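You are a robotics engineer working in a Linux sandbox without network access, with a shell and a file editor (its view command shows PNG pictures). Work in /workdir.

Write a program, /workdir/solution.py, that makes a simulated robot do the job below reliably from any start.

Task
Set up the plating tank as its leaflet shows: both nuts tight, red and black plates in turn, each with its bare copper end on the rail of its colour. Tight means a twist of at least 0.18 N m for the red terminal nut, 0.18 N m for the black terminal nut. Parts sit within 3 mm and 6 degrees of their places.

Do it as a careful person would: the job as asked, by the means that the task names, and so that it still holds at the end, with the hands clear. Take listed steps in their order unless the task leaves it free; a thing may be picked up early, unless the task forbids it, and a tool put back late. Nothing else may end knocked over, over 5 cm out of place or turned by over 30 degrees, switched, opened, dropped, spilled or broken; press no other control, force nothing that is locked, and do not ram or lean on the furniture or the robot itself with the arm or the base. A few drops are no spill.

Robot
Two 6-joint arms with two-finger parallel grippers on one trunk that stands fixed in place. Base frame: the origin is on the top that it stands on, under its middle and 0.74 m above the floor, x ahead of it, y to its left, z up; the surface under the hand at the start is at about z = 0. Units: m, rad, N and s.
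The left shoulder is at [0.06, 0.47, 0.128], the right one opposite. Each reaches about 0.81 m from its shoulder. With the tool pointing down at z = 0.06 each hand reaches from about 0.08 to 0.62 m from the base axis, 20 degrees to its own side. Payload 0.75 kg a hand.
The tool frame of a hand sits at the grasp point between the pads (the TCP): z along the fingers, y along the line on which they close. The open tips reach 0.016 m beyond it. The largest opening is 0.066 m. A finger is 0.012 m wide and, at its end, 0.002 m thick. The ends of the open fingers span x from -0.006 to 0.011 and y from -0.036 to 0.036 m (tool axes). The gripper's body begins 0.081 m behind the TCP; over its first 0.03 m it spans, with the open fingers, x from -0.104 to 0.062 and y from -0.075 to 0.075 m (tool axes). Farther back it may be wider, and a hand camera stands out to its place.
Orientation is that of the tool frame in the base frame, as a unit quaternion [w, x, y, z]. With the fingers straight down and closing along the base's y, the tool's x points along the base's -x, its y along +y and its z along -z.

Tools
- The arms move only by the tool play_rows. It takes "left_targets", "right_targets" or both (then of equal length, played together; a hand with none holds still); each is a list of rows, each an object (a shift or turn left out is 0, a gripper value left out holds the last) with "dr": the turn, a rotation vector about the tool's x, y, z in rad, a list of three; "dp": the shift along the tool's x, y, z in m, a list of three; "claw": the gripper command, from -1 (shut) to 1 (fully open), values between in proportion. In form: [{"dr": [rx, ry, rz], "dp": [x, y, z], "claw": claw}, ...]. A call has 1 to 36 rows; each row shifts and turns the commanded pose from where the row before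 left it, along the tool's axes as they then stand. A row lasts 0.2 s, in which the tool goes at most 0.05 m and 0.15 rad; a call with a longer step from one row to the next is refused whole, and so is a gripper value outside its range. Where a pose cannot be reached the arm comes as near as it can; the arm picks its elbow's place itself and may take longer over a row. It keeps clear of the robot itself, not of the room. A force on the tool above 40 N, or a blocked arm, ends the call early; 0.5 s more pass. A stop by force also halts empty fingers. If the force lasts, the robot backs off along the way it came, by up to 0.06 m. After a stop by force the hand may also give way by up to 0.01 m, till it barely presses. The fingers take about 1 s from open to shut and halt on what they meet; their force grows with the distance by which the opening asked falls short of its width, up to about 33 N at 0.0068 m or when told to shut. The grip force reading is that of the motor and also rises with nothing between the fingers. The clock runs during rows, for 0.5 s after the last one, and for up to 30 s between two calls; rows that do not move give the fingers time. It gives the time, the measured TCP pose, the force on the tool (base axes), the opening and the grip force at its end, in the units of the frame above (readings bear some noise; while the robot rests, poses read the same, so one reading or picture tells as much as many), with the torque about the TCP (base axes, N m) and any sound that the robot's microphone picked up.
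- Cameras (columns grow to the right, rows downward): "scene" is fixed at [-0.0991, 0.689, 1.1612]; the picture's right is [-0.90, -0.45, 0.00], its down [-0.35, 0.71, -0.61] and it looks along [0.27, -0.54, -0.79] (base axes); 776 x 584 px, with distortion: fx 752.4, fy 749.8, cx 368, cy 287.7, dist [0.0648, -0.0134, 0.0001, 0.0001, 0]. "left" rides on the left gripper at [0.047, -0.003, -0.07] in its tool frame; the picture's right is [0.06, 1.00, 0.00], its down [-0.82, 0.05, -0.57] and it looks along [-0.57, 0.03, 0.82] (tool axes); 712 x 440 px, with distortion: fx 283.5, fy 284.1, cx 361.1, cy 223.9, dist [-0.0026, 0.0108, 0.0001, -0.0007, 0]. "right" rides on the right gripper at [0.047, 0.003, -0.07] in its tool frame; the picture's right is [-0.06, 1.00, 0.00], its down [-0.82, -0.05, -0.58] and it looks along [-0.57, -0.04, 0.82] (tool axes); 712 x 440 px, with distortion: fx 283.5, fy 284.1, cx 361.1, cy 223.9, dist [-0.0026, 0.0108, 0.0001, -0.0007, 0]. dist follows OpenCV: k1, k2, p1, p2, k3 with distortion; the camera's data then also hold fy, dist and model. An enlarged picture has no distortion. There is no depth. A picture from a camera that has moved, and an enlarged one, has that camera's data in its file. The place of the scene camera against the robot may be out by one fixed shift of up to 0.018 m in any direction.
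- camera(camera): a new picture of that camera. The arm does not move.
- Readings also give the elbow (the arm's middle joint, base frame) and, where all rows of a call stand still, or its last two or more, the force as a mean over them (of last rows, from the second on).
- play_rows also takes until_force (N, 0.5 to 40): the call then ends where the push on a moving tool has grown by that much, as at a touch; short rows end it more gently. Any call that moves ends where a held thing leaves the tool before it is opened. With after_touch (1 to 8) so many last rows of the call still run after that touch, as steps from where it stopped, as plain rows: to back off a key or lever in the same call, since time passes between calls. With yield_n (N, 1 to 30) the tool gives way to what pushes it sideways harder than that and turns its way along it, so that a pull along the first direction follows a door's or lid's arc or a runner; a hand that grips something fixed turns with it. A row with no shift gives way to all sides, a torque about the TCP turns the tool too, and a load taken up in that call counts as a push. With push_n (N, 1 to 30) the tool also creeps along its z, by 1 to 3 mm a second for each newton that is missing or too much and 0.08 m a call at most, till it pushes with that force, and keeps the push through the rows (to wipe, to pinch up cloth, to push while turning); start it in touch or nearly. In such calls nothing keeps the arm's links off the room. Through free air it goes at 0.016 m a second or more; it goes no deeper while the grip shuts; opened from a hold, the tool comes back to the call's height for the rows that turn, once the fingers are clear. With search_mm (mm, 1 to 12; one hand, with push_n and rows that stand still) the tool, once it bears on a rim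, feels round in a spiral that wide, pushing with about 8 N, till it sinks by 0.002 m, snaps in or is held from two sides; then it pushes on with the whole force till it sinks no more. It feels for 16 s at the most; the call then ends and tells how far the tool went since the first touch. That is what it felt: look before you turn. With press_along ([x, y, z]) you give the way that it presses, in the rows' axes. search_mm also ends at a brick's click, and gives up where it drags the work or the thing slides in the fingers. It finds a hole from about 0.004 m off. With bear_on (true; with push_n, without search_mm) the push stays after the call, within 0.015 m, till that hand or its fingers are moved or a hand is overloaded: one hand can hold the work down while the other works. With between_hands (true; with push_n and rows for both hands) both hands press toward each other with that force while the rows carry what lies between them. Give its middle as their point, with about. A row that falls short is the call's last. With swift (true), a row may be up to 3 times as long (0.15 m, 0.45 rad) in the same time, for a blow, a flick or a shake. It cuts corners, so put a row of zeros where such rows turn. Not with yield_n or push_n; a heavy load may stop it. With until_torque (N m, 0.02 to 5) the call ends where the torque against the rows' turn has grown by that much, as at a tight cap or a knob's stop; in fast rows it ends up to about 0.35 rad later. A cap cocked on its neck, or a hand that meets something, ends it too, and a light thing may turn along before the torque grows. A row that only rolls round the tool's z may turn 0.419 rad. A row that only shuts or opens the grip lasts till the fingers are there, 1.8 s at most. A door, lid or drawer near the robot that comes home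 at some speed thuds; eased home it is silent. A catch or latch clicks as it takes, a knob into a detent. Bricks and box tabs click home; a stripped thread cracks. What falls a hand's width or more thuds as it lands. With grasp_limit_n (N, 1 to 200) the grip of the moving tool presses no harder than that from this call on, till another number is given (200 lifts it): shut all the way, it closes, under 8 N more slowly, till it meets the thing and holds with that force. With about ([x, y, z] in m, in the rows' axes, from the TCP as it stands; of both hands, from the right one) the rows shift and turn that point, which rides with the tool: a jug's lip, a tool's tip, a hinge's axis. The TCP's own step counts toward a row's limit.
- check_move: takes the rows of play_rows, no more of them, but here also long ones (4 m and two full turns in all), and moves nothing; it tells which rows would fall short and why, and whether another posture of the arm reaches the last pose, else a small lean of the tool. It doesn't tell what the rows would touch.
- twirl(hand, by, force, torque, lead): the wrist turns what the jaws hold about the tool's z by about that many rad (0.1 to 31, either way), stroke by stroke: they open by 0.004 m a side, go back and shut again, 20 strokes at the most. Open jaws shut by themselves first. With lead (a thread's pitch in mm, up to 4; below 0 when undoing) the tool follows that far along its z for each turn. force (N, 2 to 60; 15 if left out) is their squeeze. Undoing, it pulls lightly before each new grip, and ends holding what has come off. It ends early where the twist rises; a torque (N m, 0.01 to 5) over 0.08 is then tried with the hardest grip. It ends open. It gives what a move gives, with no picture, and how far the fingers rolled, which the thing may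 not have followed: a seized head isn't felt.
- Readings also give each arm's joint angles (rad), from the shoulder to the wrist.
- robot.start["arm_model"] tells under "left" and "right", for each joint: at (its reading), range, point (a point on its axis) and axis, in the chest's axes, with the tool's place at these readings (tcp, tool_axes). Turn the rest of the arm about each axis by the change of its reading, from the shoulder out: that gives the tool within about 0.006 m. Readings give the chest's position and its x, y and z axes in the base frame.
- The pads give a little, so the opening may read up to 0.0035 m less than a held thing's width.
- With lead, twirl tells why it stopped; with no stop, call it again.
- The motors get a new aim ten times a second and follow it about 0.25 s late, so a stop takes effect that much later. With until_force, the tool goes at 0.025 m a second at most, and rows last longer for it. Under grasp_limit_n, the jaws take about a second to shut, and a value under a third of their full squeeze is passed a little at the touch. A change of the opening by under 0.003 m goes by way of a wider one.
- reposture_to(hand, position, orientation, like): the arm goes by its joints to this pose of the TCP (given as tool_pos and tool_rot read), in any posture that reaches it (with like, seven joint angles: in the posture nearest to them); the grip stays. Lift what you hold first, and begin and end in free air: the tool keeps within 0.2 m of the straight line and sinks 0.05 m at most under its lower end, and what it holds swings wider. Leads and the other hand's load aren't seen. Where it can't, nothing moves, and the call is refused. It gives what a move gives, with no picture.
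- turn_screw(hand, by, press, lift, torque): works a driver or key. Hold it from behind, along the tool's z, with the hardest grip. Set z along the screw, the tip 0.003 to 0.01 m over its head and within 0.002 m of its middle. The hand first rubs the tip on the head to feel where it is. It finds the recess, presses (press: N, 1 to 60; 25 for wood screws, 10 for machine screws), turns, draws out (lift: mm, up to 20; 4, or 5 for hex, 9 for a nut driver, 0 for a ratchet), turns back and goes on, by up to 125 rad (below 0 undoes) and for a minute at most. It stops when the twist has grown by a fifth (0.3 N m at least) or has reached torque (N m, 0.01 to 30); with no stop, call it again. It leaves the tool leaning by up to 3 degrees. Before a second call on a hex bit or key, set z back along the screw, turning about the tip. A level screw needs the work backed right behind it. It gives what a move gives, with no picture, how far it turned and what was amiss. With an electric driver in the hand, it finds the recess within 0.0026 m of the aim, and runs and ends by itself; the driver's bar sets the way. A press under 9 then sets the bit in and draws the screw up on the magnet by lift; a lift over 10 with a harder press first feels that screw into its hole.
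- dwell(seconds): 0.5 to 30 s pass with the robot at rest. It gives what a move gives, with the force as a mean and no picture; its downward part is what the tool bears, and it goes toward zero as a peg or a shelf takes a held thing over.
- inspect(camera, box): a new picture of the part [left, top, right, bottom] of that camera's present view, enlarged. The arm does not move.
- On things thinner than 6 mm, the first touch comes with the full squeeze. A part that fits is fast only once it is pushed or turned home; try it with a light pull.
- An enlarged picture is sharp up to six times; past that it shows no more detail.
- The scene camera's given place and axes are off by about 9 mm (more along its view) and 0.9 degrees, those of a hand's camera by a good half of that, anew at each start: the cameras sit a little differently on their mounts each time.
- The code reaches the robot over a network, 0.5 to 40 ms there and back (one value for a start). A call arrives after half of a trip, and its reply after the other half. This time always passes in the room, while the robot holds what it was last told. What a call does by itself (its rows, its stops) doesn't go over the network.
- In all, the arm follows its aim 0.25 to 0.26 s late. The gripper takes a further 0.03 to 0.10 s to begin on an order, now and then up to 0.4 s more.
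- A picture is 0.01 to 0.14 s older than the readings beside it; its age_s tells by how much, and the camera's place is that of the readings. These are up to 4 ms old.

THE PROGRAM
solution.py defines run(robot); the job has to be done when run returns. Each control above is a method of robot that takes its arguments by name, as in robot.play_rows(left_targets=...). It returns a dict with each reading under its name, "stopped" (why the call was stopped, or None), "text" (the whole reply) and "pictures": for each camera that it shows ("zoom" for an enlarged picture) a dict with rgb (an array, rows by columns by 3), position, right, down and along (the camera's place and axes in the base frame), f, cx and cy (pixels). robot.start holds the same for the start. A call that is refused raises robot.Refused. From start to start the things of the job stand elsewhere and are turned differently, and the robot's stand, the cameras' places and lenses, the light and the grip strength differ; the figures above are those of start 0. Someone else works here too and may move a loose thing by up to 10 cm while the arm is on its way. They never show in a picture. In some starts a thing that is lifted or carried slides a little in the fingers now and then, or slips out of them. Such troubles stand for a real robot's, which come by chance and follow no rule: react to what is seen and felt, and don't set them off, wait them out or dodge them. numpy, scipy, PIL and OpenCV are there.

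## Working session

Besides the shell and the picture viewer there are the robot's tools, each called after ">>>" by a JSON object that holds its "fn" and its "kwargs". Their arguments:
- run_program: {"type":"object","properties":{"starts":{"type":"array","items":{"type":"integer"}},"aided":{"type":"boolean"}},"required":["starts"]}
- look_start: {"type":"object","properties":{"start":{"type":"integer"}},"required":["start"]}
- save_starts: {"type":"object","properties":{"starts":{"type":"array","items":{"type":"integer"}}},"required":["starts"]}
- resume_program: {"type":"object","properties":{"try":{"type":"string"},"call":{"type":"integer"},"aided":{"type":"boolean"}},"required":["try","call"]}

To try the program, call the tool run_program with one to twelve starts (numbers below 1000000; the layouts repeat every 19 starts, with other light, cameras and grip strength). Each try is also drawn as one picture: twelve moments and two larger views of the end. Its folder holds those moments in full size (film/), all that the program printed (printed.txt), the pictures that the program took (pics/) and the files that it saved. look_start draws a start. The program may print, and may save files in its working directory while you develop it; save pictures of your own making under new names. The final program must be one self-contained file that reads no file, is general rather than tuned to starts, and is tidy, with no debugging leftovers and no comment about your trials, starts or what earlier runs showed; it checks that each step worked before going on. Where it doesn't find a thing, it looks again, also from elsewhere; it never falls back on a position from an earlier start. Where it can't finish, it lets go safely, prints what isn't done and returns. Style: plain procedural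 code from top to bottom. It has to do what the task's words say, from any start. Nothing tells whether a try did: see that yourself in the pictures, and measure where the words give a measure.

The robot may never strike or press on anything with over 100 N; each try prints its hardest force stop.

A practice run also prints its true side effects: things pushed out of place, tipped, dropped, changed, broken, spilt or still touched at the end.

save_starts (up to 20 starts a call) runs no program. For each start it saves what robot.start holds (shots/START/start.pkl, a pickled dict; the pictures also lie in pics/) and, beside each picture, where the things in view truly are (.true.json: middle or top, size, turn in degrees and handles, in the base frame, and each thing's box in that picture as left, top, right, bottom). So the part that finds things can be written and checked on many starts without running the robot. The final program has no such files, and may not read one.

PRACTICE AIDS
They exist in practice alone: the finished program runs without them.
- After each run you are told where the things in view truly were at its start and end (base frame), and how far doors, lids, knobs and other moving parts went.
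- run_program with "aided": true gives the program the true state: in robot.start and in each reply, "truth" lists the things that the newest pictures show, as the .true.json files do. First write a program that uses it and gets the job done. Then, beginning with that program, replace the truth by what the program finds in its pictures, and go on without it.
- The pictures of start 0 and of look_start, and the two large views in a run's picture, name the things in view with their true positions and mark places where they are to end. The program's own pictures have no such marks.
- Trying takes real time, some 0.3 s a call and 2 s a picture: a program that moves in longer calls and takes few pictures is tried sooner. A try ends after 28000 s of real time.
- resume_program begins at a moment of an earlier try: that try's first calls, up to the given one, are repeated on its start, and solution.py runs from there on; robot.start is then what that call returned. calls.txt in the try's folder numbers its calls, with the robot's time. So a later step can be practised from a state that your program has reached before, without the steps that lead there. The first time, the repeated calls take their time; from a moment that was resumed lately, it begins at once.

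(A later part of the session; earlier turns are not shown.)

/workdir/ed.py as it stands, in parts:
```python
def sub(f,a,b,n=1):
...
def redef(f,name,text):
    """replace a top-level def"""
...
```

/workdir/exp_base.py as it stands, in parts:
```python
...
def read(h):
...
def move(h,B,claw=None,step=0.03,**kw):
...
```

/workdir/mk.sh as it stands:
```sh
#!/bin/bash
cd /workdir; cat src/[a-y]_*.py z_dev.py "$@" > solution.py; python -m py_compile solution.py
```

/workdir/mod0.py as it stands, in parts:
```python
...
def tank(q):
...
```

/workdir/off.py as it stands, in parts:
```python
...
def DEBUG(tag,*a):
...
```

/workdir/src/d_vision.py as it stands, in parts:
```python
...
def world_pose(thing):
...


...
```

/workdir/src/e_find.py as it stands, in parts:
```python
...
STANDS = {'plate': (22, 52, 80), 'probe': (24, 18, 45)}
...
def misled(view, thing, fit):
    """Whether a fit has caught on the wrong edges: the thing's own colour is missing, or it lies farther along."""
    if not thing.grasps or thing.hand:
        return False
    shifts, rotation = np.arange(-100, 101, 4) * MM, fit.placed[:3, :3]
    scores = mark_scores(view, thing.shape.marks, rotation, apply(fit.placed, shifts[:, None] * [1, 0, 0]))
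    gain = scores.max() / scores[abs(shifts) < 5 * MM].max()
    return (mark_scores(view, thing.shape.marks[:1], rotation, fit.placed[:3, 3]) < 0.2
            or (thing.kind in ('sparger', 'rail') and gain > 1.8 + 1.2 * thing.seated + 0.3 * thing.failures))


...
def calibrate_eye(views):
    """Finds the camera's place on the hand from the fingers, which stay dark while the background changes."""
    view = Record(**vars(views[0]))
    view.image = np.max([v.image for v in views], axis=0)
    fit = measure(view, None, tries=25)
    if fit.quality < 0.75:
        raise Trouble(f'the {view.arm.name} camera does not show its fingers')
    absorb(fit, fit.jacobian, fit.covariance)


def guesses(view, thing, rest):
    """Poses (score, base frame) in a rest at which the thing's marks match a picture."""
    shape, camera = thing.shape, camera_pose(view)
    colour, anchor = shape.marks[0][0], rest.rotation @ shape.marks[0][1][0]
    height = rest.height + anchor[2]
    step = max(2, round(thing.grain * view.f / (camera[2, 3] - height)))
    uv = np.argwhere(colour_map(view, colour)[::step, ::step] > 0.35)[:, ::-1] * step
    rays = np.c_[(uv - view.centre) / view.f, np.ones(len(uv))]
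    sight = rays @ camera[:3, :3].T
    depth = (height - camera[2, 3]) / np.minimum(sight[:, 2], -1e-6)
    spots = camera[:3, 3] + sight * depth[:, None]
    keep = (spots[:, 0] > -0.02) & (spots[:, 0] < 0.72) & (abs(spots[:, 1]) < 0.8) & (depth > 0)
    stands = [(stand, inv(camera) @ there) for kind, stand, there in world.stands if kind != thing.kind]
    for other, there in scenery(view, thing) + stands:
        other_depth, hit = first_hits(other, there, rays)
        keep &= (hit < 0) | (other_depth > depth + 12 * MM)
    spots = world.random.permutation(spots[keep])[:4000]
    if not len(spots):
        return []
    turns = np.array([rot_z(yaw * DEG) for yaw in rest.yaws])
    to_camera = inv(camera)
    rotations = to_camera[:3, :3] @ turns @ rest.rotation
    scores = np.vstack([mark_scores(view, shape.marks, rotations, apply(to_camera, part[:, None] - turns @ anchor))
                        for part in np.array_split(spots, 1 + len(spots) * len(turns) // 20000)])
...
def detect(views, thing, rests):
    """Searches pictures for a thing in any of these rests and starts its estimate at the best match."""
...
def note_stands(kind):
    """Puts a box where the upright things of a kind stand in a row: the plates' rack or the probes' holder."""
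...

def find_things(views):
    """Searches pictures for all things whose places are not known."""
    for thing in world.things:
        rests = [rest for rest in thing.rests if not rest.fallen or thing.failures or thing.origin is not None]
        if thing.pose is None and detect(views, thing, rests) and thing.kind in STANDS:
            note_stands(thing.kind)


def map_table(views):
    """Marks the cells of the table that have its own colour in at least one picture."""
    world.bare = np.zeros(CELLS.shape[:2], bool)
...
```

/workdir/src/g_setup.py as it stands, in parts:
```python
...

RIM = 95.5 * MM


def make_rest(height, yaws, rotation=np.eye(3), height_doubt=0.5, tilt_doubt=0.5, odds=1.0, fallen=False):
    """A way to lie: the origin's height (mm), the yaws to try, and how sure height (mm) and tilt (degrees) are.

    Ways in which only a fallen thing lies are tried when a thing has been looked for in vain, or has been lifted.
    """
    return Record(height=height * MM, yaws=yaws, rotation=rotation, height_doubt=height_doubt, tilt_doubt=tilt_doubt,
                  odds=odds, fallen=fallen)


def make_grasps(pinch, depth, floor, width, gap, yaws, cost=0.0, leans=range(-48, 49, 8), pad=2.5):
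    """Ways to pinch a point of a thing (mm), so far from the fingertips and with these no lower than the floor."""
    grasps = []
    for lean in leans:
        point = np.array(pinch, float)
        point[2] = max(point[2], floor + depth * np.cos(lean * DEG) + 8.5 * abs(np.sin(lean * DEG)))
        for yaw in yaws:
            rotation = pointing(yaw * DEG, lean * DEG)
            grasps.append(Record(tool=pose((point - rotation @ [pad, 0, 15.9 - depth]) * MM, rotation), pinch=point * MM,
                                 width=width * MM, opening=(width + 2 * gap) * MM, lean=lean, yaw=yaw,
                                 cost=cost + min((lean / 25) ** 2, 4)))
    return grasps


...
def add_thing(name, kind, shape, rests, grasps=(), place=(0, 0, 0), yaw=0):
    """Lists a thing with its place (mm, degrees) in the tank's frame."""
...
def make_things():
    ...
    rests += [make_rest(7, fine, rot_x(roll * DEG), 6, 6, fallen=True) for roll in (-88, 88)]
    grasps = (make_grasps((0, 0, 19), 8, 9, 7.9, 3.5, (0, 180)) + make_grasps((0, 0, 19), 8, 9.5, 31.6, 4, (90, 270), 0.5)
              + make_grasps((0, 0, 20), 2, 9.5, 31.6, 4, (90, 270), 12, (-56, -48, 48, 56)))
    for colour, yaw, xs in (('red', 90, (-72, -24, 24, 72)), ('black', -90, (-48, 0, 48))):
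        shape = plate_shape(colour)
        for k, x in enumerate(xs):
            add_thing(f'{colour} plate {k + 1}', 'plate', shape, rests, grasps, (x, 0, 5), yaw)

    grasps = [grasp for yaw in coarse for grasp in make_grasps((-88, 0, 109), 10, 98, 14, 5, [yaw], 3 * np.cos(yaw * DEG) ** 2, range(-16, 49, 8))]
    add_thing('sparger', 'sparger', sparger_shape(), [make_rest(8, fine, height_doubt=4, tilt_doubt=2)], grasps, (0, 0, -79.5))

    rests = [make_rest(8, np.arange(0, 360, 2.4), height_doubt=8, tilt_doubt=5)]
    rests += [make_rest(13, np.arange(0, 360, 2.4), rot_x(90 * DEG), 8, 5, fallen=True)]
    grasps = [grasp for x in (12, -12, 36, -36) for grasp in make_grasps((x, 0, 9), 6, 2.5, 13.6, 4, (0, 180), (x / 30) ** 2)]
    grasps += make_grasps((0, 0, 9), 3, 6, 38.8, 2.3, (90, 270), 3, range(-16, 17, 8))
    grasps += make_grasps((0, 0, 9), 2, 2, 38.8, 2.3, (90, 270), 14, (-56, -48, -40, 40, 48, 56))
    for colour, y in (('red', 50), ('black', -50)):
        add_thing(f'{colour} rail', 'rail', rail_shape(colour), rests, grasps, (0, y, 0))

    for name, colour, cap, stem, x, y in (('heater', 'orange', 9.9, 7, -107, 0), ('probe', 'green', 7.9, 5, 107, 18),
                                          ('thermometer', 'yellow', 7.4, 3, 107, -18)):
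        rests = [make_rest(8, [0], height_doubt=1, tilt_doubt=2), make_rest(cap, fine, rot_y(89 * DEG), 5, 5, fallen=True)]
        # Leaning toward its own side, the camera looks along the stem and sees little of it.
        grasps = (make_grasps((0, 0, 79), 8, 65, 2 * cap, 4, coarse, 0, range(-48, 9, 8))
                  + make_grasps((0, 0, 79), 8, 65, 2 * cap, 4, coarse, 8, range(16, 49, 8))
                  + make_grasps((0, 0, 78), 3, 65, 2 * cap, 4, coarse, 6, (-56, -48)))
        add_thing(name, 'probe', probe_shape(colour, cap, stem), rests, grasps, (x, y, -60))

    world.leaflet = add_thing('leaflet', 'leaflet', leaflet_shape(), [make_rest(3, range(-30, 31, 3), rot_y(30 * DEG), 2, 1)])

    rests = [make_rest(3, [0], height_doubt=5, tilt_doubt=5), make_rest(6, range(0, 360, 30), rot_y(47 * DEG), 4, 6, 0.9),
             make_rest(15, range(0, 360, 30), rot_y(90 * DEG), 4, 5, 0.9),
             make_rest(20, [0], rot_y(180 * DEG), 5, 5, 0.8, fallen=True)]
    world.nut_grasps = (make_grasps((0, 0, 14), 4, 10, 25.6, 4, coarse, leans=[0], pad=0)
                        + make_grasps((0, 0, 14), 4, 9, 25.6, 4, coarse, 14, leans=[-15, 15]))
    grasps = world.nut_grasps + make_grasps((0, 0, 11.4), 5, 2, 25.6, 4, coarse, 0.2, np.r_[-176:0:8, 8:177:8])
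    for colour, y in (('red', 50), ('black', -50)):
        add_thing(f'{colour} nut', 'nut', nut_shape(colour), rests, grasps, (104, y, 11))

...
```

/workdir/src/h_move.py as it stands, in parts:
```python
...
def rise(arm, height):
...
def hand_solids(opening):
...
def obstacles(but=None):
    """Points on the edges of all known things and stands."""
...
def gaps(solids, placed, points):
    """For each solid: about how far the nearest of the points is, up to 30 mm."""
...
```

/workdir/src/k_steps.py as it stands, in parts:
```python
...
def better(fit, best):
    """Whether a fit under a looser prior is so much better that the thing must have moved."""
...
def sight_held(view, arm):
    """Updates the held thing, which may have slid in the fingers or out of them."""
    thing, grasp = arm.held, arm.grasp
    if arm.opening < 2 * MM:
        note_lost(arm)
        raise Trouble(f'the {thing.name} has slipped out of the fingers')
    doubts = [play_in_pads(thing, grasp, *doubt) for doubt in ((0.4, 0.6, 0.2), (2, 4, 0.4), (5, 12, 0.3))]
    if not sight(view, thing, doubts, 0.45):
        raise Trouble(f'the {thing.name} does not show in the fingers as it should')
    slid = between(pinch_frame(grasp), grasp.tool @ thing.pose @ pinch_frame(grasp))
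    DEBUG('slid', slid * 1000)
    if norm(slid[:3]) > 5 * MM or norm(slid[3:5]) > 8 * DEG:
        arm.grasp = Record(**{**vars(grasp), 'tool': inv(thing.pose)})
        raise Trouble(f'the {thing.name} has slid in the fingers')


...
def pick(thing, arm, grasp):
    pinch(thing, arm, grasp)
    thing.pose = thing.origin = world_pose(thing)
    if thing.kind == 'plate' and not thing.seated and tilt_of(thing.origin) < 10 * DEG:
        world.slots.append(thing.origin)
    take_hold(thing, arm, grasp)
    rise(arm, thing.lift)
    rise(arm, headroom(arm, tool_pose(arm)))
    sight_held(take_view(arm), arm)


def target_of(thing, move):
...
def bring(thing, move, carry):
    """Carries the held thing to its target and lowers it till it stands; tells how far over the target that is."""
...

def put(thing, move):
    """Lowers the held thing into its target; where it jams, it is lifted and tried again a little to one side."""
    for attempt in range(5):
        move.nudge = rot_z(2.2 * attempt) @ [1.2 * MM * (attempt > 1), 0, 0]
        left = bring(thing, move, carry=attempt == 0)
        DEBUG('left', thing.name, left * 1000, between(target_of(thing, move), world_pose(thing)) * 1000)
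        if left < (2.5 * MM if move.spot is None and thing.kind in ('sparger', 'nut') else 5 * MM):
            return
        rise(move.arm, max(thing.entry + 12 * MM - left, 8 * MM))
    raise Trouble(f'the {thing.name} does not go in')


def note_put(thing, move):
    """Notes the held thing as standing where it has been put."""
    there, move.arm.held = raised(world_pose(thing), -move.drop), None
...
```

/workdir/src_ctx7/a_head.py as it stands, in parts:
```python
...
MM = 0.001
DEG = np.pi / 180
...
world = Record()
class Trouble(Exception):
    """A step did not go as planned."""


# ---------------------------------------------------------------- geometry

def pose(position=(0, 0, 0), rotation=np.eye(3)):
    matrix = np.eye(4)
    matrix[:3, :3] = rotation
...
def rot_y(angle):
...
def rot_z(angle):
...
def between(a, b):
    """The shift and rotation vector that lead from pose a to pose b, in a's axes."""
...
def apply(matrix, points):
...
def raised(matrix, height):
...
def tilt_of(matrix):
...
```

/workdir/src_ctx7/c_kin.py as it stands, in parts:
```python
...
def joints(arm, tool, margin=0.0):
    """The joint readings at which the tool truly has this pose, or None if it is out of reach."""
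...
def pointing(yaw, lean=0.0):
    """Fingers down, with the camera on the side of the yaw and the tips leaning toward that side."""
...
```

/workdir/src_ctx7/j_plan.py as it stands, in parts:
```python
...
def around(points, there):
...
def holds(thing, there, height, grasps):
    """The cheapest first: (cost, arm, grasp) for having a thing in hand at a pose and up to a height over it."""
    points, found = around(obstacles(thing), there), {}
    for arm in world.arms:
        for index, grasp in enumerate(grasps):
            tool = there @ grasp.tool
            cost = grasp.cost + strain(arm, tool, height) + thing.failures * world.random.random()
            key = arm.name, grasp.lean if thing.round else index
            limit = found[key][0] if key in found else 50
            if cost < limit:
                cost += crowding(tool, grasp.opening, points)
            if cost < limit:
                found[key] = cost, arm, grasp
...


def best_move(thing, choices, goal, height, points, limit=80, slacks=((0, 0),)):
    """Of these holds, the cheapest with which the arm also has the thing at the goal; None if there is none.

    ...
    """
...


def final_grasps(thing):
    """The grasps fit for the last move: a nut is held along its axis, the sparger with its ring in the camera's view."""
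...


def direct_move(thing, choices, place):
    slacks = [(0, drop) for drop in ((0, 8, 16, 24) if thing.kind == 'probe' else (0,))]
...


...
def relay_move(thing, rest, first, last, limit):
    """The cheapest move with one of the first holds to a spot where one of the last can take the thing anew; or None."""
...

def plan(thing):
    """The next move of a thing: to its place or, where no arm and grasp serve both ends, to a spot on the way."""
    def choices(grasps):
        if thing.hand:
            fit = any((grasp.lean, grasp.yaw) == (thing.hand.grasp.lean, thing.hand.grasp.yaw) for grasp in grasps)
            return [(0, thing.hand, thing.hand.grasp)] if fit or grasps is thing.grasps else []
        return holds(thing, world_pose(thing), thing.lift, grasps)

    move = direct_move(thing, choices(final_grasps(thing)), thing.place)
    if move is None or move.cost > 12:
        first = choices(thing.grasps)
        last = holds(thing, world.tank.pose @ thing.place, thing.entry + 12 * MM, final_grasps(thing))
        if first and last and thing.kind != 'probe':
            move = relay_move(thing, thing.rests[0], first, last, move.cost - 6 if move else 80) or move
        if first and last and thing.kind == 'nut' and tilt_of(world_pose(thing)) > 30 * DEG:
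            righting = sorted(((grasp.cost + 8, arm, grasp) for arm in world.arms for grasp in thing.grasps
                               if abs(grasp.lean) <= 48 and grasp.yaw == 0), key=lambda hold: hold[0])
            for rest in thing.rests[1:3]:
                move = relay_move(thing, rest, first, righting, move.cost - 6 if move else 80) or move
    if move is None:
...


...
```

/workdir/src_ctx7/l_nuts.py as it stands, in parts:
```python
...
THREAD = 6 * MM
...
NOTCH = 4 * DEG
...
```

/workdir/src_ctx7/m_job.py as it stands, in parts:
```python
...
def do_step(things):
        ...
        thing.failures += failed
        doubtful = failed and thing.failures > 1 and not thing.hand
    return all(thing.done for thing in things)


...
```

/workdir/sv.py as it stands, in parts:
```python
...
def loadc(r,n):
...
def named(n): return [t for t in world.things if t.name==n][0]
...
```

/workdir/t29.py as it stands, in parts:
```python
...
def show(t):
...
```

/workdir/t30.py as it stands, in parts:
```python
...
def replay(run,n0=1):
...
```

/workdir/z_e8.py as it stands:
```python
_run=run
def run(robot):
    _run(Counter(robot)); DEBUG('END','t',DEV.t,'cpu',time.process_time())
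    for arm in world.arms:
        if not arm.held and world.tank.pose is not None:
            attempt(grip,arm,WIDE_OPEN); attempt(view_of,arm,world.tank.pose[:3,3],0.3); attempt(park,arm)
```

```bash
cd /workdir && for f in runs/02[24]_*/debug.txt; do grep -E "^(left (red|black) nut|plan (red|black) nut|TROUBLE.*nut|placed (red|black) nut)" $f | sed -E 's/ +/ /g' | awk -v r=${f:14:3} '/^plan/{d=($NF=="direct"); p=$4" "$5} /^left/{if(d) print r,p,$0} /^TROUBLE/{print r,$0}'; done | cut -c1-100
```

```text
114 TROUBLE the red nut has slid in the fingers
114 right 0 left black nut 0.39 [-0.4 0.1 0.5 5.4 0.6 0.4]
114 right 0 left red nut 0.09 [ 0.1 0.1 0.2 -8.3 1.3 -4.2]
115 left 0 left red nut 0.7 [ 0.1 -0.5 0.8 5.2 3. -2.2]
115 left 0 left black nut -0.56 [ 0.8 -0.1 -0.5 -2.6 -7.6 1.1]
116 TROUBLE the red nut is not where it was
116 right -15 left black nut 4.06 [ -0.5 0. 4.2 -18.2 -0.1 -2.4]
116 right -15 left black nut 4.45 [ -0.7 0. 4.7 -19.1 0.1 -2.5]
116 right -15 left black nut 5.22 [ -1.4 0.2 5.4 -15.5 -2.5 -4.6]
116 TROUBLE the black nut has slid in the fingers
116 right -15 left black nut 6.54 [ -0.7 -0.1 6.7 -13.8 -3.3 -2.7]
116 right -15 left black nut 6.06 [ 1.1 0.8 6.5 -10.3 -5.1 -3.1]
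116 right -15 left black nut 6.3 [ -0.1 0.3 6.8 -13.2 0.1 -1.5]
116 right -15 left black nut 6.32 [ 0.4 -2. 6.3 -8.1 -1.2 3.1]
116 right -15 left black nut 6.36 [ 2.4 0.2 10.1 -13.1 -9.5 7.8]
116 TROUBLE the black nut does not go in
116 TROUBLE the black nut has slid in the fingers
117 right 0 left black nut -0.24 [-0.2 -0.5 -0.3 4.3 -1.1 1.2]
117 left 0 left red nut -1.1 [ 0.6 0. -1. -1.4 1.3 -0.4]
117 TROUBLE the red nut is not where it was
118 left 0 left red nut -1.39 [ 0.1 -0. -1.3 0. 4.7 0.4]
118 left 0 left black nut 0.43 [ 0. 0.1 0.6 6.7 -2.6 0.6]
119 left 0 left black nut -0.55 [-0.2 0.4 -0.5 -2.1 -0.5 2.1]
119 left 0 left red nut 1.17 [ 0.1 0. 1.3 9.7 -0.9 0.4]
120 TROUBLE the black nut is not where it was
120 left 15 left red nut -1.68 [ 0.6 -1.1 -1.7 -4.3 0.6 0.9]
120 left 0 left black nut -0.25 [-0.6 0.5 -0.3 -0.5 8.4 1.2]
121 right 0 left black nut -0.29 [ 0.2 -0.3 -0.2 -5. 9.7 -1.4]
121 right 0 left red nut -0.06 [ 0.3 -0. 0. 1.6 -7.6 2.4]
122 left 0 left red nut -1.36 [ 0.3 0. -1.5 2.9 1.7 0.8]
122 TROUBLE the red nut is not where it was
122 TROUBLE no arm can bring the black nut to its place
122 TROUBLE no arm can bring the black nut to its place
122 TROUBLE no arm can bring the black nut to its place
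122 TROUBLE no arm can bring the black nut to its place
122 TROUBLE no arm can bring the black nut to its place
122 TROUBLE no arm can bring the black nut to its place
122 TROUBLE no arm can bring the black nut to its place
123 left 0 left black nut -0.04 [ 0.2 -0.3 0.4 8.6 0.2 0.2]
123 left 0 left red nut -0.68 [ 0. 0.3 -0.5 4.3 2.6 0.2]
124 left 0 left black nut 0.47 [ 0. 0.2 0.5 -0.4 -6.6 1. ]
124 right 0 left red nut 0.28 [ 0.2 -0.4 0.4 -7.5 -4.5 0.5]
125 right 0 left black nut 0.37 [ 0.1 -0.4 0.4 -0.7 10.8 0.5]
125 TROUBLE the red nut is not where it was
125 right 0 left red nut 0.13 [-0.7 -0.1 0.1 -0.3 -3.5 -0. ]
126 right 0 left black nut 0.44 [-0.2 -0.6 0.6 -6.8 9.2 1.8]
126 right 0 left red nut 0.25 [-0.3 -0.3 0.4 1.1 -3.6 0.1]
127 left 0 left black nut -0.09 [-0.5 -0. -0.1 -0.9 -3. -0.7]
127 right 0 left red nut -1.18 [-1.1 -0.7 -1.2 -2. 2.3 1. ]
128 TROUBLE the red nut is not where it was
128 TROUBLE the red nut has slid in the fingers
128 right 0 left red nut 1.09 [-0.1 -0.6 1.1 -8.8 -5.6 0.1]
128 TROUBLE no arm can bring the black nut to its place
128 TROUBLE no arm can bring the black nut to its place
128 TROUBLE no arm can bring the black nut to its place
128 TROUBLE no arm can bring the black nut to its place
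128 TROUBLE no arm can bring the black nut to its place
128 TROUBLE no arm can bring the black nut to its place
128 TROUBLE no arm can bring the black nut to its place
129 TROUBLE the red nut does not show in the fingers as it should
129 right 0 left red nut -0.9 [-0.3 0.5 -0.8 -0.5 0.2 5.3]
129 left 0 left black nut -0.11 [-0.2 -0.5 -0. 4.8 2.9 -0.3]
130 right 0 left black nut -0.35 [-0.3 0.4 -0.3 5.3 -3.3 2.1]
130 right 0 left red nut -0.56 [ 0.1 0.6 -0.5 -1.2 0.2 1.5]
133 TROUBLE the red nut is not where it was
133 left 0 left black nut -0.95 [-0.1 0.7 -0.9 7. 1.6 1.3]
133 TROUBLE the red nut is not where it was
133 TROUBLE the red nut is not where it was
133 TROUBLE the red nut is not where it was
133 right 0 left red nut -0.22 [ 0. -0.1 -0.2 -4.7 1.4 2.5]
135 TROUBLE there is no room to turn the red nut
135 TROUBLE the black nut is not where it was
135 TROUBLE there is no room to turn the red nut
135 right 15 left black nut -0.51 [ 0.1 0.1 -0.4 3.6 4.3 6.2]
135 TROUBLE there is no room to turn the red nut
135 TROUBLE there is no room to turn the red nut
135 TROUBLE there is no room to turn the red nut
135 TROUBLE there is no room to turn the red nut
135 TROUBLE there is no room to turn the red nut
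138 left 0 left red nut 2.13 [ 0.5 0.7 2.2 12.2 -0.4 -1.3]
138 TROUBLE the red nut is 5.0 mm and 3 degrees off its place
138 TROUBLE the red nut is 5.1 mm and 4 degrees off its place
138 TROUBLE the red nut is 4.7 mm and 2 degrees off its place
138 left 0 left black nut -0.86 [-1.6 1.4 -0.8 7.3 10.1 -0.4]
138 TROUBLE the black nut is off its stud
143 left 0 left black nut -0.13 [-0.2 0.2 -0. 5.1 1.9 -0.3]
143 right 0 left red nut -0.56 [ 0.1 0.6 -0.5 -3.4 -3.7 -2.6]
```

```bash
cd /workdir && cp -r src src_ctx8 && cat > /tmp/p1.py <<'E'
import sys; sys.path.insert(0,'/workdir')
from ed import *
sub('e',"""    if not thing.grasps or thing.hand:
        return False
    shifts""","""    if not thing.grasps or thing.hand or fit.quality > 0.8 or (thing.seated and thing.kind == 'probe'):
        return False
    shifts""")
# 1 nut beside its stud
redef('k','put','''
def put(thing, move):
    """Lowers the held thing into its target; where it jams, it is lifted and tried again a little to one side."""
    kind = thing.kind if move.spot is None else None
    for attempt in range(5):
        move.nudge = rot_z(2.2 * attempt) @ [1.2 * MM * (attempt > 1), 0, 0]
        left = bring(thing, move, carry=attempt == 0)
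        aside = norm((world_pose(thing) - pose(move.nudge) @ target_of(thing, move))[:2, 3])
        DEBUG('left', thing.name, left * 1000, between(target_of(thing, move), world_pose(thing)) * 1000)
        if left < (2.5 if kind in ('sparger', 'nut') else 5) * MM and (kind != 'nut' or aside < (1.5 + 0.2 * attempt) * MM):
            return
        rise(move.arm, max(thing.entry + 12 * MM - left, 8 * MM))
    raise Trouble(f'the {thing.name} does not go in')
''')
# 2 strokes in the planner
redef('l','sweep','''
def longest_stroke(nut, arm, grasp, height):
    """The longest clockwise stroke that there is room for, at a height over the nut's place: its turns and joints."""
    there = raised(world.tank.pose @ nut.place, height)
    points, body, strokes = around(obstacles(nut), there), hand_solids(grasp.opening)[4:], [[]]
    for angle in np.arange(0, -4 * np.pi, -NOTCH):
        turn = pose(rotation=rot_z(angle))
        tool = there @ turn @ grasp.tool
        q = joints(arm, tool, 0.15)
        free = q is not None and q[2] > (0.75 if grasp.lean else 0.5) and gaps(body, tool, points).min() > 12 * MM
        if not free or (strokes[-1] and abs(q - strokes[-1][-1][1]).max() > 0.3):
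            strokes.append([])
        if free:
            strokes[-1].append((turn, q))
    return max(strokes, key=len)


def sweep(nut, arm, grasp, height):
    """The first turn and the joints of the next stroke."""
    stroke = longest_stroke(nut, arm, grasp, height)
    if len(stroke) < 8:
        raise Trouble(f'there is no room to turn the {nut.name}')
    return stroke[0][0], np.array([q for turn, q in stroke])
''')
redef('j','final_grasps','''
def final_holds(thing, there, height):
    """The holds fit for the last move.

    The sparger's ring must be in the camera's view. A nut is held along its axis, with room for long strokes.
    """
    grasps = world.nut_grasps if thing.kind == 'nut' else [
        grasp for grasp in thing.grasps if thing.kind != 'sparger' or abs(np.cos(grasp.yaw * DEG)) < 0.6]
    if there is not None:
        choices = holds(thing, there, height, grasps)
    else:
        choices = [(0, thing.hand, thing.hand.grasp)] * any(grasp.pinch is thing.hand.grasp.pinch for grasp in grasps)
    if thing.kind == 'nut':
        lengths = [min(len(longest_stroke(thing, arm, grasp, h)) for h in (0, -THREAD)) for cost, arm, grasp in choices]
        choices = [(cost + 100 / length, *hold) for (cost, *hold), length in zip(choices, lengths) if length > 10]
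    return sorted(choices, key=lambda hold: hold[0])
''')
E
python /tmp/p1.py; sed -n 1,200p off.py | head -60
```

```text
# offline harness
import pickle,sys,time,glob,numpy as np
np.set_printoptions(precision=4, suppress=True, linewidth=200)
VERB=set()
def DEBUG(tag,*a):
    if tag in VERB: print(tag,*[np.round(x,3) if not isinstance(x,str) else x for x in a])
for f in sorted(glob.glob('/workdir/src/[a-y]_*.py')): exec(compile(open(f).read(),f,'exec'))
from dev import truth
from scipy.spatial.transform import Rotation as Rot
TN={'tank':'plating tank','sparger':'air sparger','red rail':'red bus rail','black rail':'black bus rail','red nut':'red terminal nut','black nut':'black terminal nut','heater':'immersion heater','probe':'reference probe','thermometer':'stem thermometer'}
MID={'tank':[0,0,-.0415],'sparger':[0,0,.061],'rail':[0,0,.0065],'nut':[0,0,.0085],'probe':[0,0,.045],'plate':[0,0,-.0208]}
def truths(s):
    import re
    return TR[s%19]
def middle(t): return apply(world_pose(t),MID[t.kind])
def terr(t,T):
    n=TN.get(t.name) or ('anode plate' if 'red' in t.name else 'cathode plate')
    c=[np.array(x['centre']) for x in T if x['name']==n]
    if t.pose is None: return 'MISSING'
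    if not c: return 'notruth'
    e=min((middle(t)-x for x in c),key=norm)*1000
    return '%d,%d,%d'%tuple(e.round())
def mkview(arm,q,opening,im,f,c): return Record(arm=arm,q=q,image=im.astype('f4'),size=np.array(im.shape[1::-1]),f=f,centre=np.array(c),maps={},fingers=make_shape(finger_solids(opening/MM),step=2))
def load_new(d):
    D=pickle.load(open(d+'/data.pkl','rb')); set_up(Record(start=D['start']))
    return [mkview(world.arms[v[0]=='right'],*v[1:]) for v in D['views']]
def load_survey(s):
    D=pickle.load(open(f'/workdir/survey/{s}.pkl','rb'))
    L=pickle.load(open(glob.glob(f'/workdir/runs/01[01]_start{s}/log.pkl')[0],'rb'))
    set_up(Record(start=L[0][2])); V=[]
    for h,tag,p,r in D:
        arm=world.arms[h=='right']; arm.opening=r[h+'_gripper_width']; axes=np.array([p['right'],p['down'],p['along']]).T; V.append(mkview(arm,nominal_joints(arm,pose(p['position'],cv2.Rodrigues(cv2.Rodrigues(axes)[0])[0])@inv(arm.eye)),arm.opening,p['rgb'],p['f'],(p['cx'],p['cy'])))
    return V
def overlay(view,things=None,z=1):
    im=np.ascontiguousarray(view.image[:,:,::-1].astype('u1')); im=cv2.resize(im,None,fx=z,fy=z,interpolation=cv2.INTER_CUBIC)
    for t in [None]+[t for t in (things or world.things) if t.pose is not None and (t.hand is None or t.hand is view.arm)]:
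        sh=view.fingers if t is None else t.shape; M=expect(view,t)[0]; i=outline(view,sh,M,scenery(view,t) if t else [])[0]
        for u in pixels(view,apply(M,sh.points[i])): cv2.circle(im,(int((u[0]+.5)*z*16-8),int((u[1]+.5)*z*16-8)),10,(0,255,0) if t else (255,255,0),-1,cv2.LINE_AA,4)
    return im
def sheet(ims,out='v/a.png',cols=3):
    ims=list(ims)
    while len(ims)%cols: ims.append(ims[0]*0)
    cv2.imwrite(out,np.vstack([np.hstack(ims[i:i+cols]) for i in range(0,len(ims),cols)]))
```

```bash
cd /workdir && cat > /tmp/p2.py <<'E'
import sys; sys.path.insert(0,'/workdir')
from ed import *
redef('j','final_holds','''
def choices_for(thing, there, height, final):
    """The holds on a thing at a pose, by default where it is; if final, only those fit for its last move."""
    grasps = [grasp for grasp in thing.grasps if grasp.final or not final]
    if there is None and thing.hand:
        choices = [(0, thing.hand, thing.hand.grasp)] if thing.hand.grasp.final or not final else []
    else:
        choices = holds(thing, world_pose(thing) if there is None else there, height, grasps)
    if final and thing.kind == 'nut':
        strokes = [min(len(longest_stroke(thing, arm, grasp, h)) for h in (0, -THREAD)) for cost, arm, grasp in choices]
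        choices = [(cost + 100 / stroke - 1, *hold) for (cost, *hold), stroke in zip(choices, strokes) if stroke > 10]
    return sorted(choices, key=lambda hold: hold[0])
''')
redef('j','direct_move','''
def direct_move(thing, choices, place, limit=80):
    slacks = [(0, drop) for drop in ((0, 8, 16, 24) if thing.kind == 'probe' else (0,))]
    return best_move(thing, choices, world.tank.pose @ place, thing.entry + 12 * MM, obstacles(thing), limit, slacks)
''')
sub('j','points, limit=80, slacks=((0, 0),)):','points, limit, slacks=((0, 0),)):')
sub('j','if key in found else 50','if key in found else 50 + 15 * thing.failures')
redef('j','plan','''
def plan(thing):
    """The next move of a thing: to its place or, where no arm and grasp serve both ends, to a spot on the way."""
    limit = 80 + 20 * thing.failures
    move = direct_move(thing, choices_for(thing, None, thing.lift, final=True), thing.place, limit)
    if move is None or move.cost > 12:
        first = choices_for(thing, None, thing.lift, final=False)
        last = choices_for(thing, world.tank.pose @ thing.place, thing.entry + 12 * MM, final=True)
        if first and last and thing.kind != 'probe':
            move = relay_move(thing, thing.rests[0], first, last, move.cost - 6 if move else limit) or move
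        if first and last and thing.kind == 'nut' and tilt_of(world_pose(thing)) > 30 * DEG:
            righting = sorted(((grasp.cost + 8, arm, grasp) for arm in world.arms for grasp in thing.grasps
                               if abs(grasp.lean) <= 48 and grasp.lean % 8 == 0 and grasp.yaw == 0), key=lambda hold: hold[0])
            for rest in thing.rests[1:3]:
                move = relay_move(thing, rest, first, righting, move.cost - 6 if move else limit) or move
    if move is None:
        raise Trouble(f'no arm can bring the {thing.name} to its place')
    return move
''')
redef('g','make_grasps','''
def make_grasps(pinch, depth, floor, width, gap, yaws, cost=0.0, leans=range(-48, 49, 8), pad=2.5, final=True):
    """Ways to pinch a point of a thing (mm), so far from the fingertips and with these no lower than the floor.

    Those that are not final serve only to bring the thing to where it can be taken better.
    """
    grasps = []
    for lean in leans:
        point = np.array(pinch, float)
        point[2] = max(point[2], floor + depth * np.cos(lean * DEG) + 8.5 * abs(np.sin(lean * DEG)))
        for yaw in yaws:
            rotation = pointing(yaw * DEG, lean * DEG)
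            grasps.append(Record(tool=pose((point - rotation @ [pad, 0, 15.9 - depth]) * MM, rotation), pinch=point * MM,
                                 width=width * MM, opening=(width + 2 * gap) * MM, lean=lean, yaw=yaw, final=final,
                                 cost=cost + min((lean / 25) ** 2, 4)))
    return grasps
''')
sub('g',"""    grasps = [grasp for yaw in coarse for grasp in make_grasps((-88, 0, 109), 10, 98, 14, 5, [yaw], 3 * np.cos(yaw * DEG) ** 2, range(-16, 49, 8))]
""","""    # Held across its length, the sparger has its ring in the camera's view.
    grasps = [grasp for yaw in coarse for grasp in make_grasps(
        (-88, 0, 109), 10, 98, 14, 5, [yaw], 3 * np.cos(yaw * DEG) ** 2, range(-16, 49, 8), final=abs(yaw % 180 - 90) < 40)]
""")
s=open('/workdir/src/g_setup.py').read()
a=s.index("    rests = [make_rest(3, [0], height_doubt=5"); b=s.index("    for colour, y in (('red', 50), ('black', -50)):\n        add_thing(f'{colour} nut'")
s=s[:a]+'''    rests = [make_rest(3, [0], height_doubt=5), make_rest(6, range(0, 360, 30), rot_y(47 * DEG), 4, 6, 0.9),
             make_rest(15, range(0, 360, 30), rot_y(90 * DEG), 4, 5, 0.9), make_rest(3, [0], np.eye(3), 5, 5, 0.9),
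             make_rest(20, [0], rot_y(180 * DEG), 5, 5, 0.8, fallen=True)]
    grasps = (make_grasps((0, 0, 14), 4, 10, 25.6, 4, coarse, 0, [0], pad=0)
              + make_grasps((0, 0, 14), 4, 9, 25.6, 4, coarse, 12, [-15, 15])
              + make_grasps((0, 0, 14), 4, 8, 25.6, 4, coarse, 16, [-22, 22])
              + make_grasps((0, 0, 11.4), 5, 2, 25.6, 4, coarse, 0.2, np.r_[-176:0:8, 8:177:8], final=False)
              + make_grasps((0, 0, 15), 2.5, 10, 25.6, 3, range(0, 360, 5), 10, range(-24, 25, 4), final=False))
'''+s[b:]
open('/workdir/src/g_setup.py','w').write(s)
sub('k',"arm.grasp = Record(**{**vars(grasp), 'tool': inv(thing.pose)})","arm.grasp = Record(**{**vars(grasp), 'tool': inv(thing.pose), 'final': grasp.final and thing.kind != 'nut'})")
# 5
s=open('/workdir/src/m_job.py').read()
s=s.replace("""        doubtful = failed and thing.failures > 1 and not thing.hand
""","""        if failed and thing.hand and thing.failures % 3 == 0:
            attempt(put_back, thing.hand)
        doubtful = failed and thing.failures > 1 and not thing.hand
        if doubtful and not thing.seated:
            thing.pose = None
""")
open('/workdir/src/m_job.py','w').write(s)
E
python /tmp/p2.py; cat > /tmp/q.py <<'E'
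import sys; sys.path.insert(0,'/workdir')
from t29 import *
for run,c,n in (('runs/024_start128',426,'black nut'),('runs/024_start135',196,'red nut'),('runs/024_start135',196,'black nut'),('runs/022_start122',None,'black nut')):
    if c is None: c=max(int(f.split('/c')[-1][:-4]) for f in glob.glob(run+'/st/c*.pkl'))
    loadc(run,c); t=named(n); print(run,n,t.pose[:3,3]*1000,tilt_of(t.pose)/DEG)
    if tilt_of(t.pose)<15*DEG: t.pose[:3,:3]=np.eye(3)
    for f in (0,1,3):
        t.failures=f; t0=time.time(); print(f,show(t)[0],'%.0fs'%(time.time()-t0), [(round(c),a.name,g.lean,g.yaw,g.final) for c,a,g in choices_for(t,None,t.lift,False)[:3]], [(round(c),a.name,g.lean) for c,a,g in choices_for(t,world.tank.pose@t.place,.014,True)],flush=True)
E
export OMP_NUM_THREADS=1 OPENBLAS_NUM_THREADS=1; python /tmp/q.py
```

```text
runs/024_start128 black nut [307.3804 157.1287   0.1353] 2.871093615690628
0 black nut:L4>(0.39,0.50,0)>L0/44 10s [(44, 'left', 4, 90, False), (44, 'left', 0, 80, False)] [(1, 'left', 0), (1, 'right', 0), (13, 'left', 15), (13, 'right', 15), (13, 'left', -15), (13, 'right', -15), (18, 'left', -22), (18, 'right', -22), (19, 'right', 22), (19, 'left', 22)]
1 black nut:L4>(0.33,0.53,0)>L0/46 11s [(44, 'left', 4, 90, False), (45, 'left', 0, 80, False), (52, 'left', -4, 80, False)] [(1, 'left', 0), (1, 'right', 0), (13, 'right', 15), (13, 'left', 15), (13, 'left', -15), (14, 'right', -15), (18, 'left', -22), (18, 'right', -22), (19, 'left', 22), (19, 'right', 22)]
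3 black nut:L4>(0.09,0.18,0)>L0/47 12s [(44, 'left', 4, 90, False), (44, 'left', 0, 80, False), (51, 'left', -4, 80, False)] [(1, 'right', 0), (1, 'left', 0), (13, 'right', 15), (13, 'left', -15), (14, 'left', 15), (14, 'right', -15), (18, 'left', -22), (19, 'right', -22), (19, 'left', 22), (19, 'right', 22)]
runs/024_start135 red nut [467.3805 335.5951   6.7433] 0.9239953207097256
0 red nut:L-22/20 3s [(0, 'left', 0, 0, True), (0, 'left', np.int64(-8), 0, False), (0, 'left', np.int64(8), 0, False)] [(20, 'left', -22)]
1 red nut:L-22/20 2s [(0, 'left', 0, 15, True), (0, 'left', np.int64(-8), 90, False), (0, 'left', np.int64(8), 15, False)] [(20, 'left', -22)]
3 red nut:L-22/20 2s [(0, 'left', 0, 0, True), (0, 'left', np.int64(-8), 240, False), (0, 'left', np.int64(8), 180, False)] [(20, 'left', -22)]
runs/024_start135 black nut [535.2252 337.5896   0.7948] 1.3619775267891938
0 black nut:L8>(0.17,0.00,0)>R-15/15 3s [(0, 'left', 0, 75, True), (0, 'left', np.int64(-8), 60, False), (0, 'left', np.int64(8), 0, False)] [(14, 'right', -15), (18, 'right', 15), (18, 'right', -22), (22, 'right', 22)]
1 black nut:L-8>(0.17,0.02,0)>R-15/15 4s [(0, 'left', 0, 255, True), (0, 'left', np.int64(8), 285, False), (1, 'left', np.int64(-8), 195, False)] [(15, 'right', -15), (18, 'right', 15), (19, 'right', -22), (22, 'right', 22)]
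3 black nut:L0>(0.15,-0.04,0)>R-15/15 4s [(0, 'left', 0, 255, True), (0, 'left', np.int64(8), 315, False), (1, 'left', np.int64(16), 240, False)] [(15, 'right', -15), (18, 'right', 15), (19, 'right', -22), (22, 'right', 22)]
runs/022_start122 black nut [195.7806 169.0174   4.7905] 50.25450096448684
0 black nut:L48>(0.39,0.48,47)>L0/25 17s [(17, 'left', np.int64(48), 345, False), (23, 'left', np.int64(40), 0, False), (35, 'left', np.int64(-56), 165, False)] [(0, 'right', 0), (13, 'right', -15), (14, 'right', 15), (16, 'left', -15), (17, 'right', -22), (19, 'right', 22), (19, 'left', -22), (23, 'left', 22)]
1 black nut:L48>(0.42,0.54,47)>L0/25 15s [(17, 'left', np.int64(48), 345, False), (23, 'left', np.int64(40), 0, False), (36, 'left', np.int64(-56), 165, False)] [(0, 'right', 0), (13, 'right', -15), (14, 'right', 15), (17, 'left', -15), (18, 'right', -22), (19, 'left', -22), (20, 'right', 22), (24, 'left', 22)]
3 black nut:L48>(0.07,-0.21,0)>R0/24 12s [(18, 'left', np.int64(48), 345, False), (25, 'left', np.int64(40), 0, False), (38, 'left', np.int64(-56), 165, False)] [(1, 'right', 0), (13, 'right', -15), (14, 'right', 15), (16, 'left', -15), (18, 'right', -22), (20, 'right', 22), (21, 'left', -22), (25, 'left', 22)]
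```

```bash
cd /workdir && cat > /tmp/p3.py <<'E'
import sys; sys.path.insert(0,'/workdir')
from ed import *
sub('e',"    height = rest.height + anchor[2]\n","    height = rest.level + rest.height + anchor[2]\n")
sub('e',"""(abs(spots[:, 1]) < 0.8) & (depth > 0)
""","""(abs(spots[:, 1]) < 0.8) & (depth > 0)
    if rest.level:
        keep &= (abs(apply(inv(world.tank.pose), spots)[:, :2]) < [0.135, 0.07]).all(1)
""")
sub('e',"(other_depth > depth + 12 * MM)","(other_depth > depth + (3 if rest.level else 12) * MM)")
redef('e','find_things','''
def find_things(views):
    """Searches pictures for all things whose places are not known; one that has been lifted may lie on or in the tank."""
    for thing in world.things:
        rests = [rest for rest in thing.rests if not rest.fallen or thing.failures or thing.origin is not None]
        if thing.origin is not None:
            rests += [changed(rest, level=level, odds=0.9 * rest.odds) for rest in rests for level in (RIM, TANK_FLOOR)]
        if thing.pose is None and detect(views, thing, rests) and thing.kind in STANDS:
            note_stands(thing.kind)
''')
sub('g',"RIM = 95.5 * MM\n","RIM = 95.5 * MM\nTANK_FLOOR = 14 * MM\n")
sub('g',"odds=odds, fallen=fallen)","odds=odds, fallen=fallen, level=0)")
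sub('a','''    """A step did not go as planned."""

''','''    """A step did not go as planned."""


def changed(record, **fields):
    return Record(**{**vars(record), **fields})

''')
sub('k',"arm.grasp = Record(**{**vars(grasp), 'tool': inv(thing.pose), 'final': grasp.final and thing.kind != 'nut'})","arm.grasp = changed(grasp, tool=inv(thing.pose), final=grasp.final and thing.kind != 'nut')")
sub('e',"""    view = Record(**vars(views[0]))
    view.image = np.max([v.image for v in views], axis=0)
    fit""","""    view = changed(views[0], image=np.max([view.image for view in views], axis=0))
    fit""")
sub('k',"if thing.kind == 'plate' and not thing.seated and tilt_of(thing.origin) < 10 * DEG:","if thing.kind == 'plate' and thing.origin[2, 3] < RIM - 5 * MM and tilt_of(thing.origin) < 10 * DEG:")
E
python /tmp/p3.py; export OMP_NUM_THREADS=1 OPENBLAS_NUM_THREADS=1; (python t30.py runs/024_start141 runs/024_start1{26,27,28,29,30,31} runs/022_start1{14,15,16,17,18} > /tmp/o1 2>&1 &) ; timeout 570 python t30.py runs/024_start1{32,33,35,38,43} runs/022_start1{19,20,21,22,23,24,25} > /tmp/o2 2>&1; cat /tmp/o1 /tmp/o2
```

```text
Traceback (most recent call last):
  File "/workdir/t30.py", line 14, in <module>
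    loadc(run,first(run)); old={t.name:t.pose for t in world.things}; t0=time.time()
              ~~~~~^^^^^
  File "/workdir/t29.py", line 9, in first
    def first(run): return min(int(f.split('/c')[-1][:-4]) for f in glob.glob(run+'/st/c*.pkl'))
                           ~~~^^^^^^^^^^^^^^^^^^^^^^^^^^^^^^^^^^^^^^^^^^^^^^^^^^^^^^^^^^^^^^^^^^
ValueError: min() iterable argument is empty
132 [] 19s
133 [] 20s
135 [] 28s
138 [] 19s
143 [] 20s
119 [] 26s
120 ['leaflet 11mm 1deg', 'black nut 6mm 130deg'] 35s
121 ['black nut 3mm 1deg'] 31s
122 [] 23s
123 ['leaflet 11mm 1deg'] 24s
124 [] 17s
125 ['leaflet 11mm 0deg'] 21s
```

```bash
cd /workdir && export OMP_NUM_THREADS=1 OPENBLAS_NUM_THREADS=1; (python t30.py runs/024_start1{26,27,28,29,30,31} runs/022_start1{14,15,16,17,18} > /tmp/o1 2>&1 &) ; cat > /tmp/r.py <<'E'
import sys; sys.path.insert(0,'/workdir')
from t30 import *
for run in ('runs/024_start141','runs/022_start120'):
    replay(run)
    print([(t.name, None if t.pose is None else (t.pose[:3,3]*1000).round().tolist(), None if t.pose is None else round(tilt_of(t.pose)/DEG)) for t in world.things if t.kind in('sparger','nut','rail') or t.pose is None])
E
python /tmp/r.py; sleep 200; cat /tmp/o1; cat runs/024_start141/printed.txt; ls runs/024_start141
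```

```text
[('sparger', [275.0, 266.0, 10.0], 1), ('red rail', [349.0, 451.0, 5.0], 1), ('black rail', [238.0, 341.0, 17.0], 6), ('red nut', [439.0, 347.0, 8.0], 0), ('black nut', [195.0, 170.0, 6.0], 50)]
[('sparger', [325.0, 281.0, 9.0], 0), ('red rail', [374.0, 474.0, 1.0], 2), ('black rail', [360.0, 351.0, 17.0], 1), ('red nut', [472.0, 202.0, 2.0], 0), ('black nut', [530.0, 379.0, 5.0], 47)]
126 ['sparger 8mm 4deg'] 27s
127 ['leaflet new'] 19s
128 ['red plate 1 4mm 2deg', 'red plate 2 7mm 2deg', 'red plate 4 6mm 2deg', 'black plate 1 5mm 1deg', 'black plate 2 6mm 2deg', 'black plate 3 6mm 2deg', 'leaflet 5mm 1deg', 'black nut 3mm 3deg'] 19s
129 ['leaflet 8mm 0deg'] 24s
130 [] 23s
131 ['black nut 3mm 1deg'] 18s
114 [] 28s
115 [] 19s
116 [] 17s
117 ['leaflet 3mm 0deg'] 20s
118 [] 17s
The sparger is not to be seen.
The sparger is not to be seen.
The sparger is not to be seen.
The sparger is not to be seen.
Not done: red plate 1, red plate 2, red plate 3, red plate 4, black plate 1, black plate 2, black plate 3, sparger, red rail, black rail, heater, probe, thermometer, red nut, black nut.
calls.txt
debug.txt
film
film.png
pics
printed.txt
solution.py
st
```

```bash
cd /workdir && ./mk.sh z_e8.py && grep -c "" solution.py
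```

```text
1830
```

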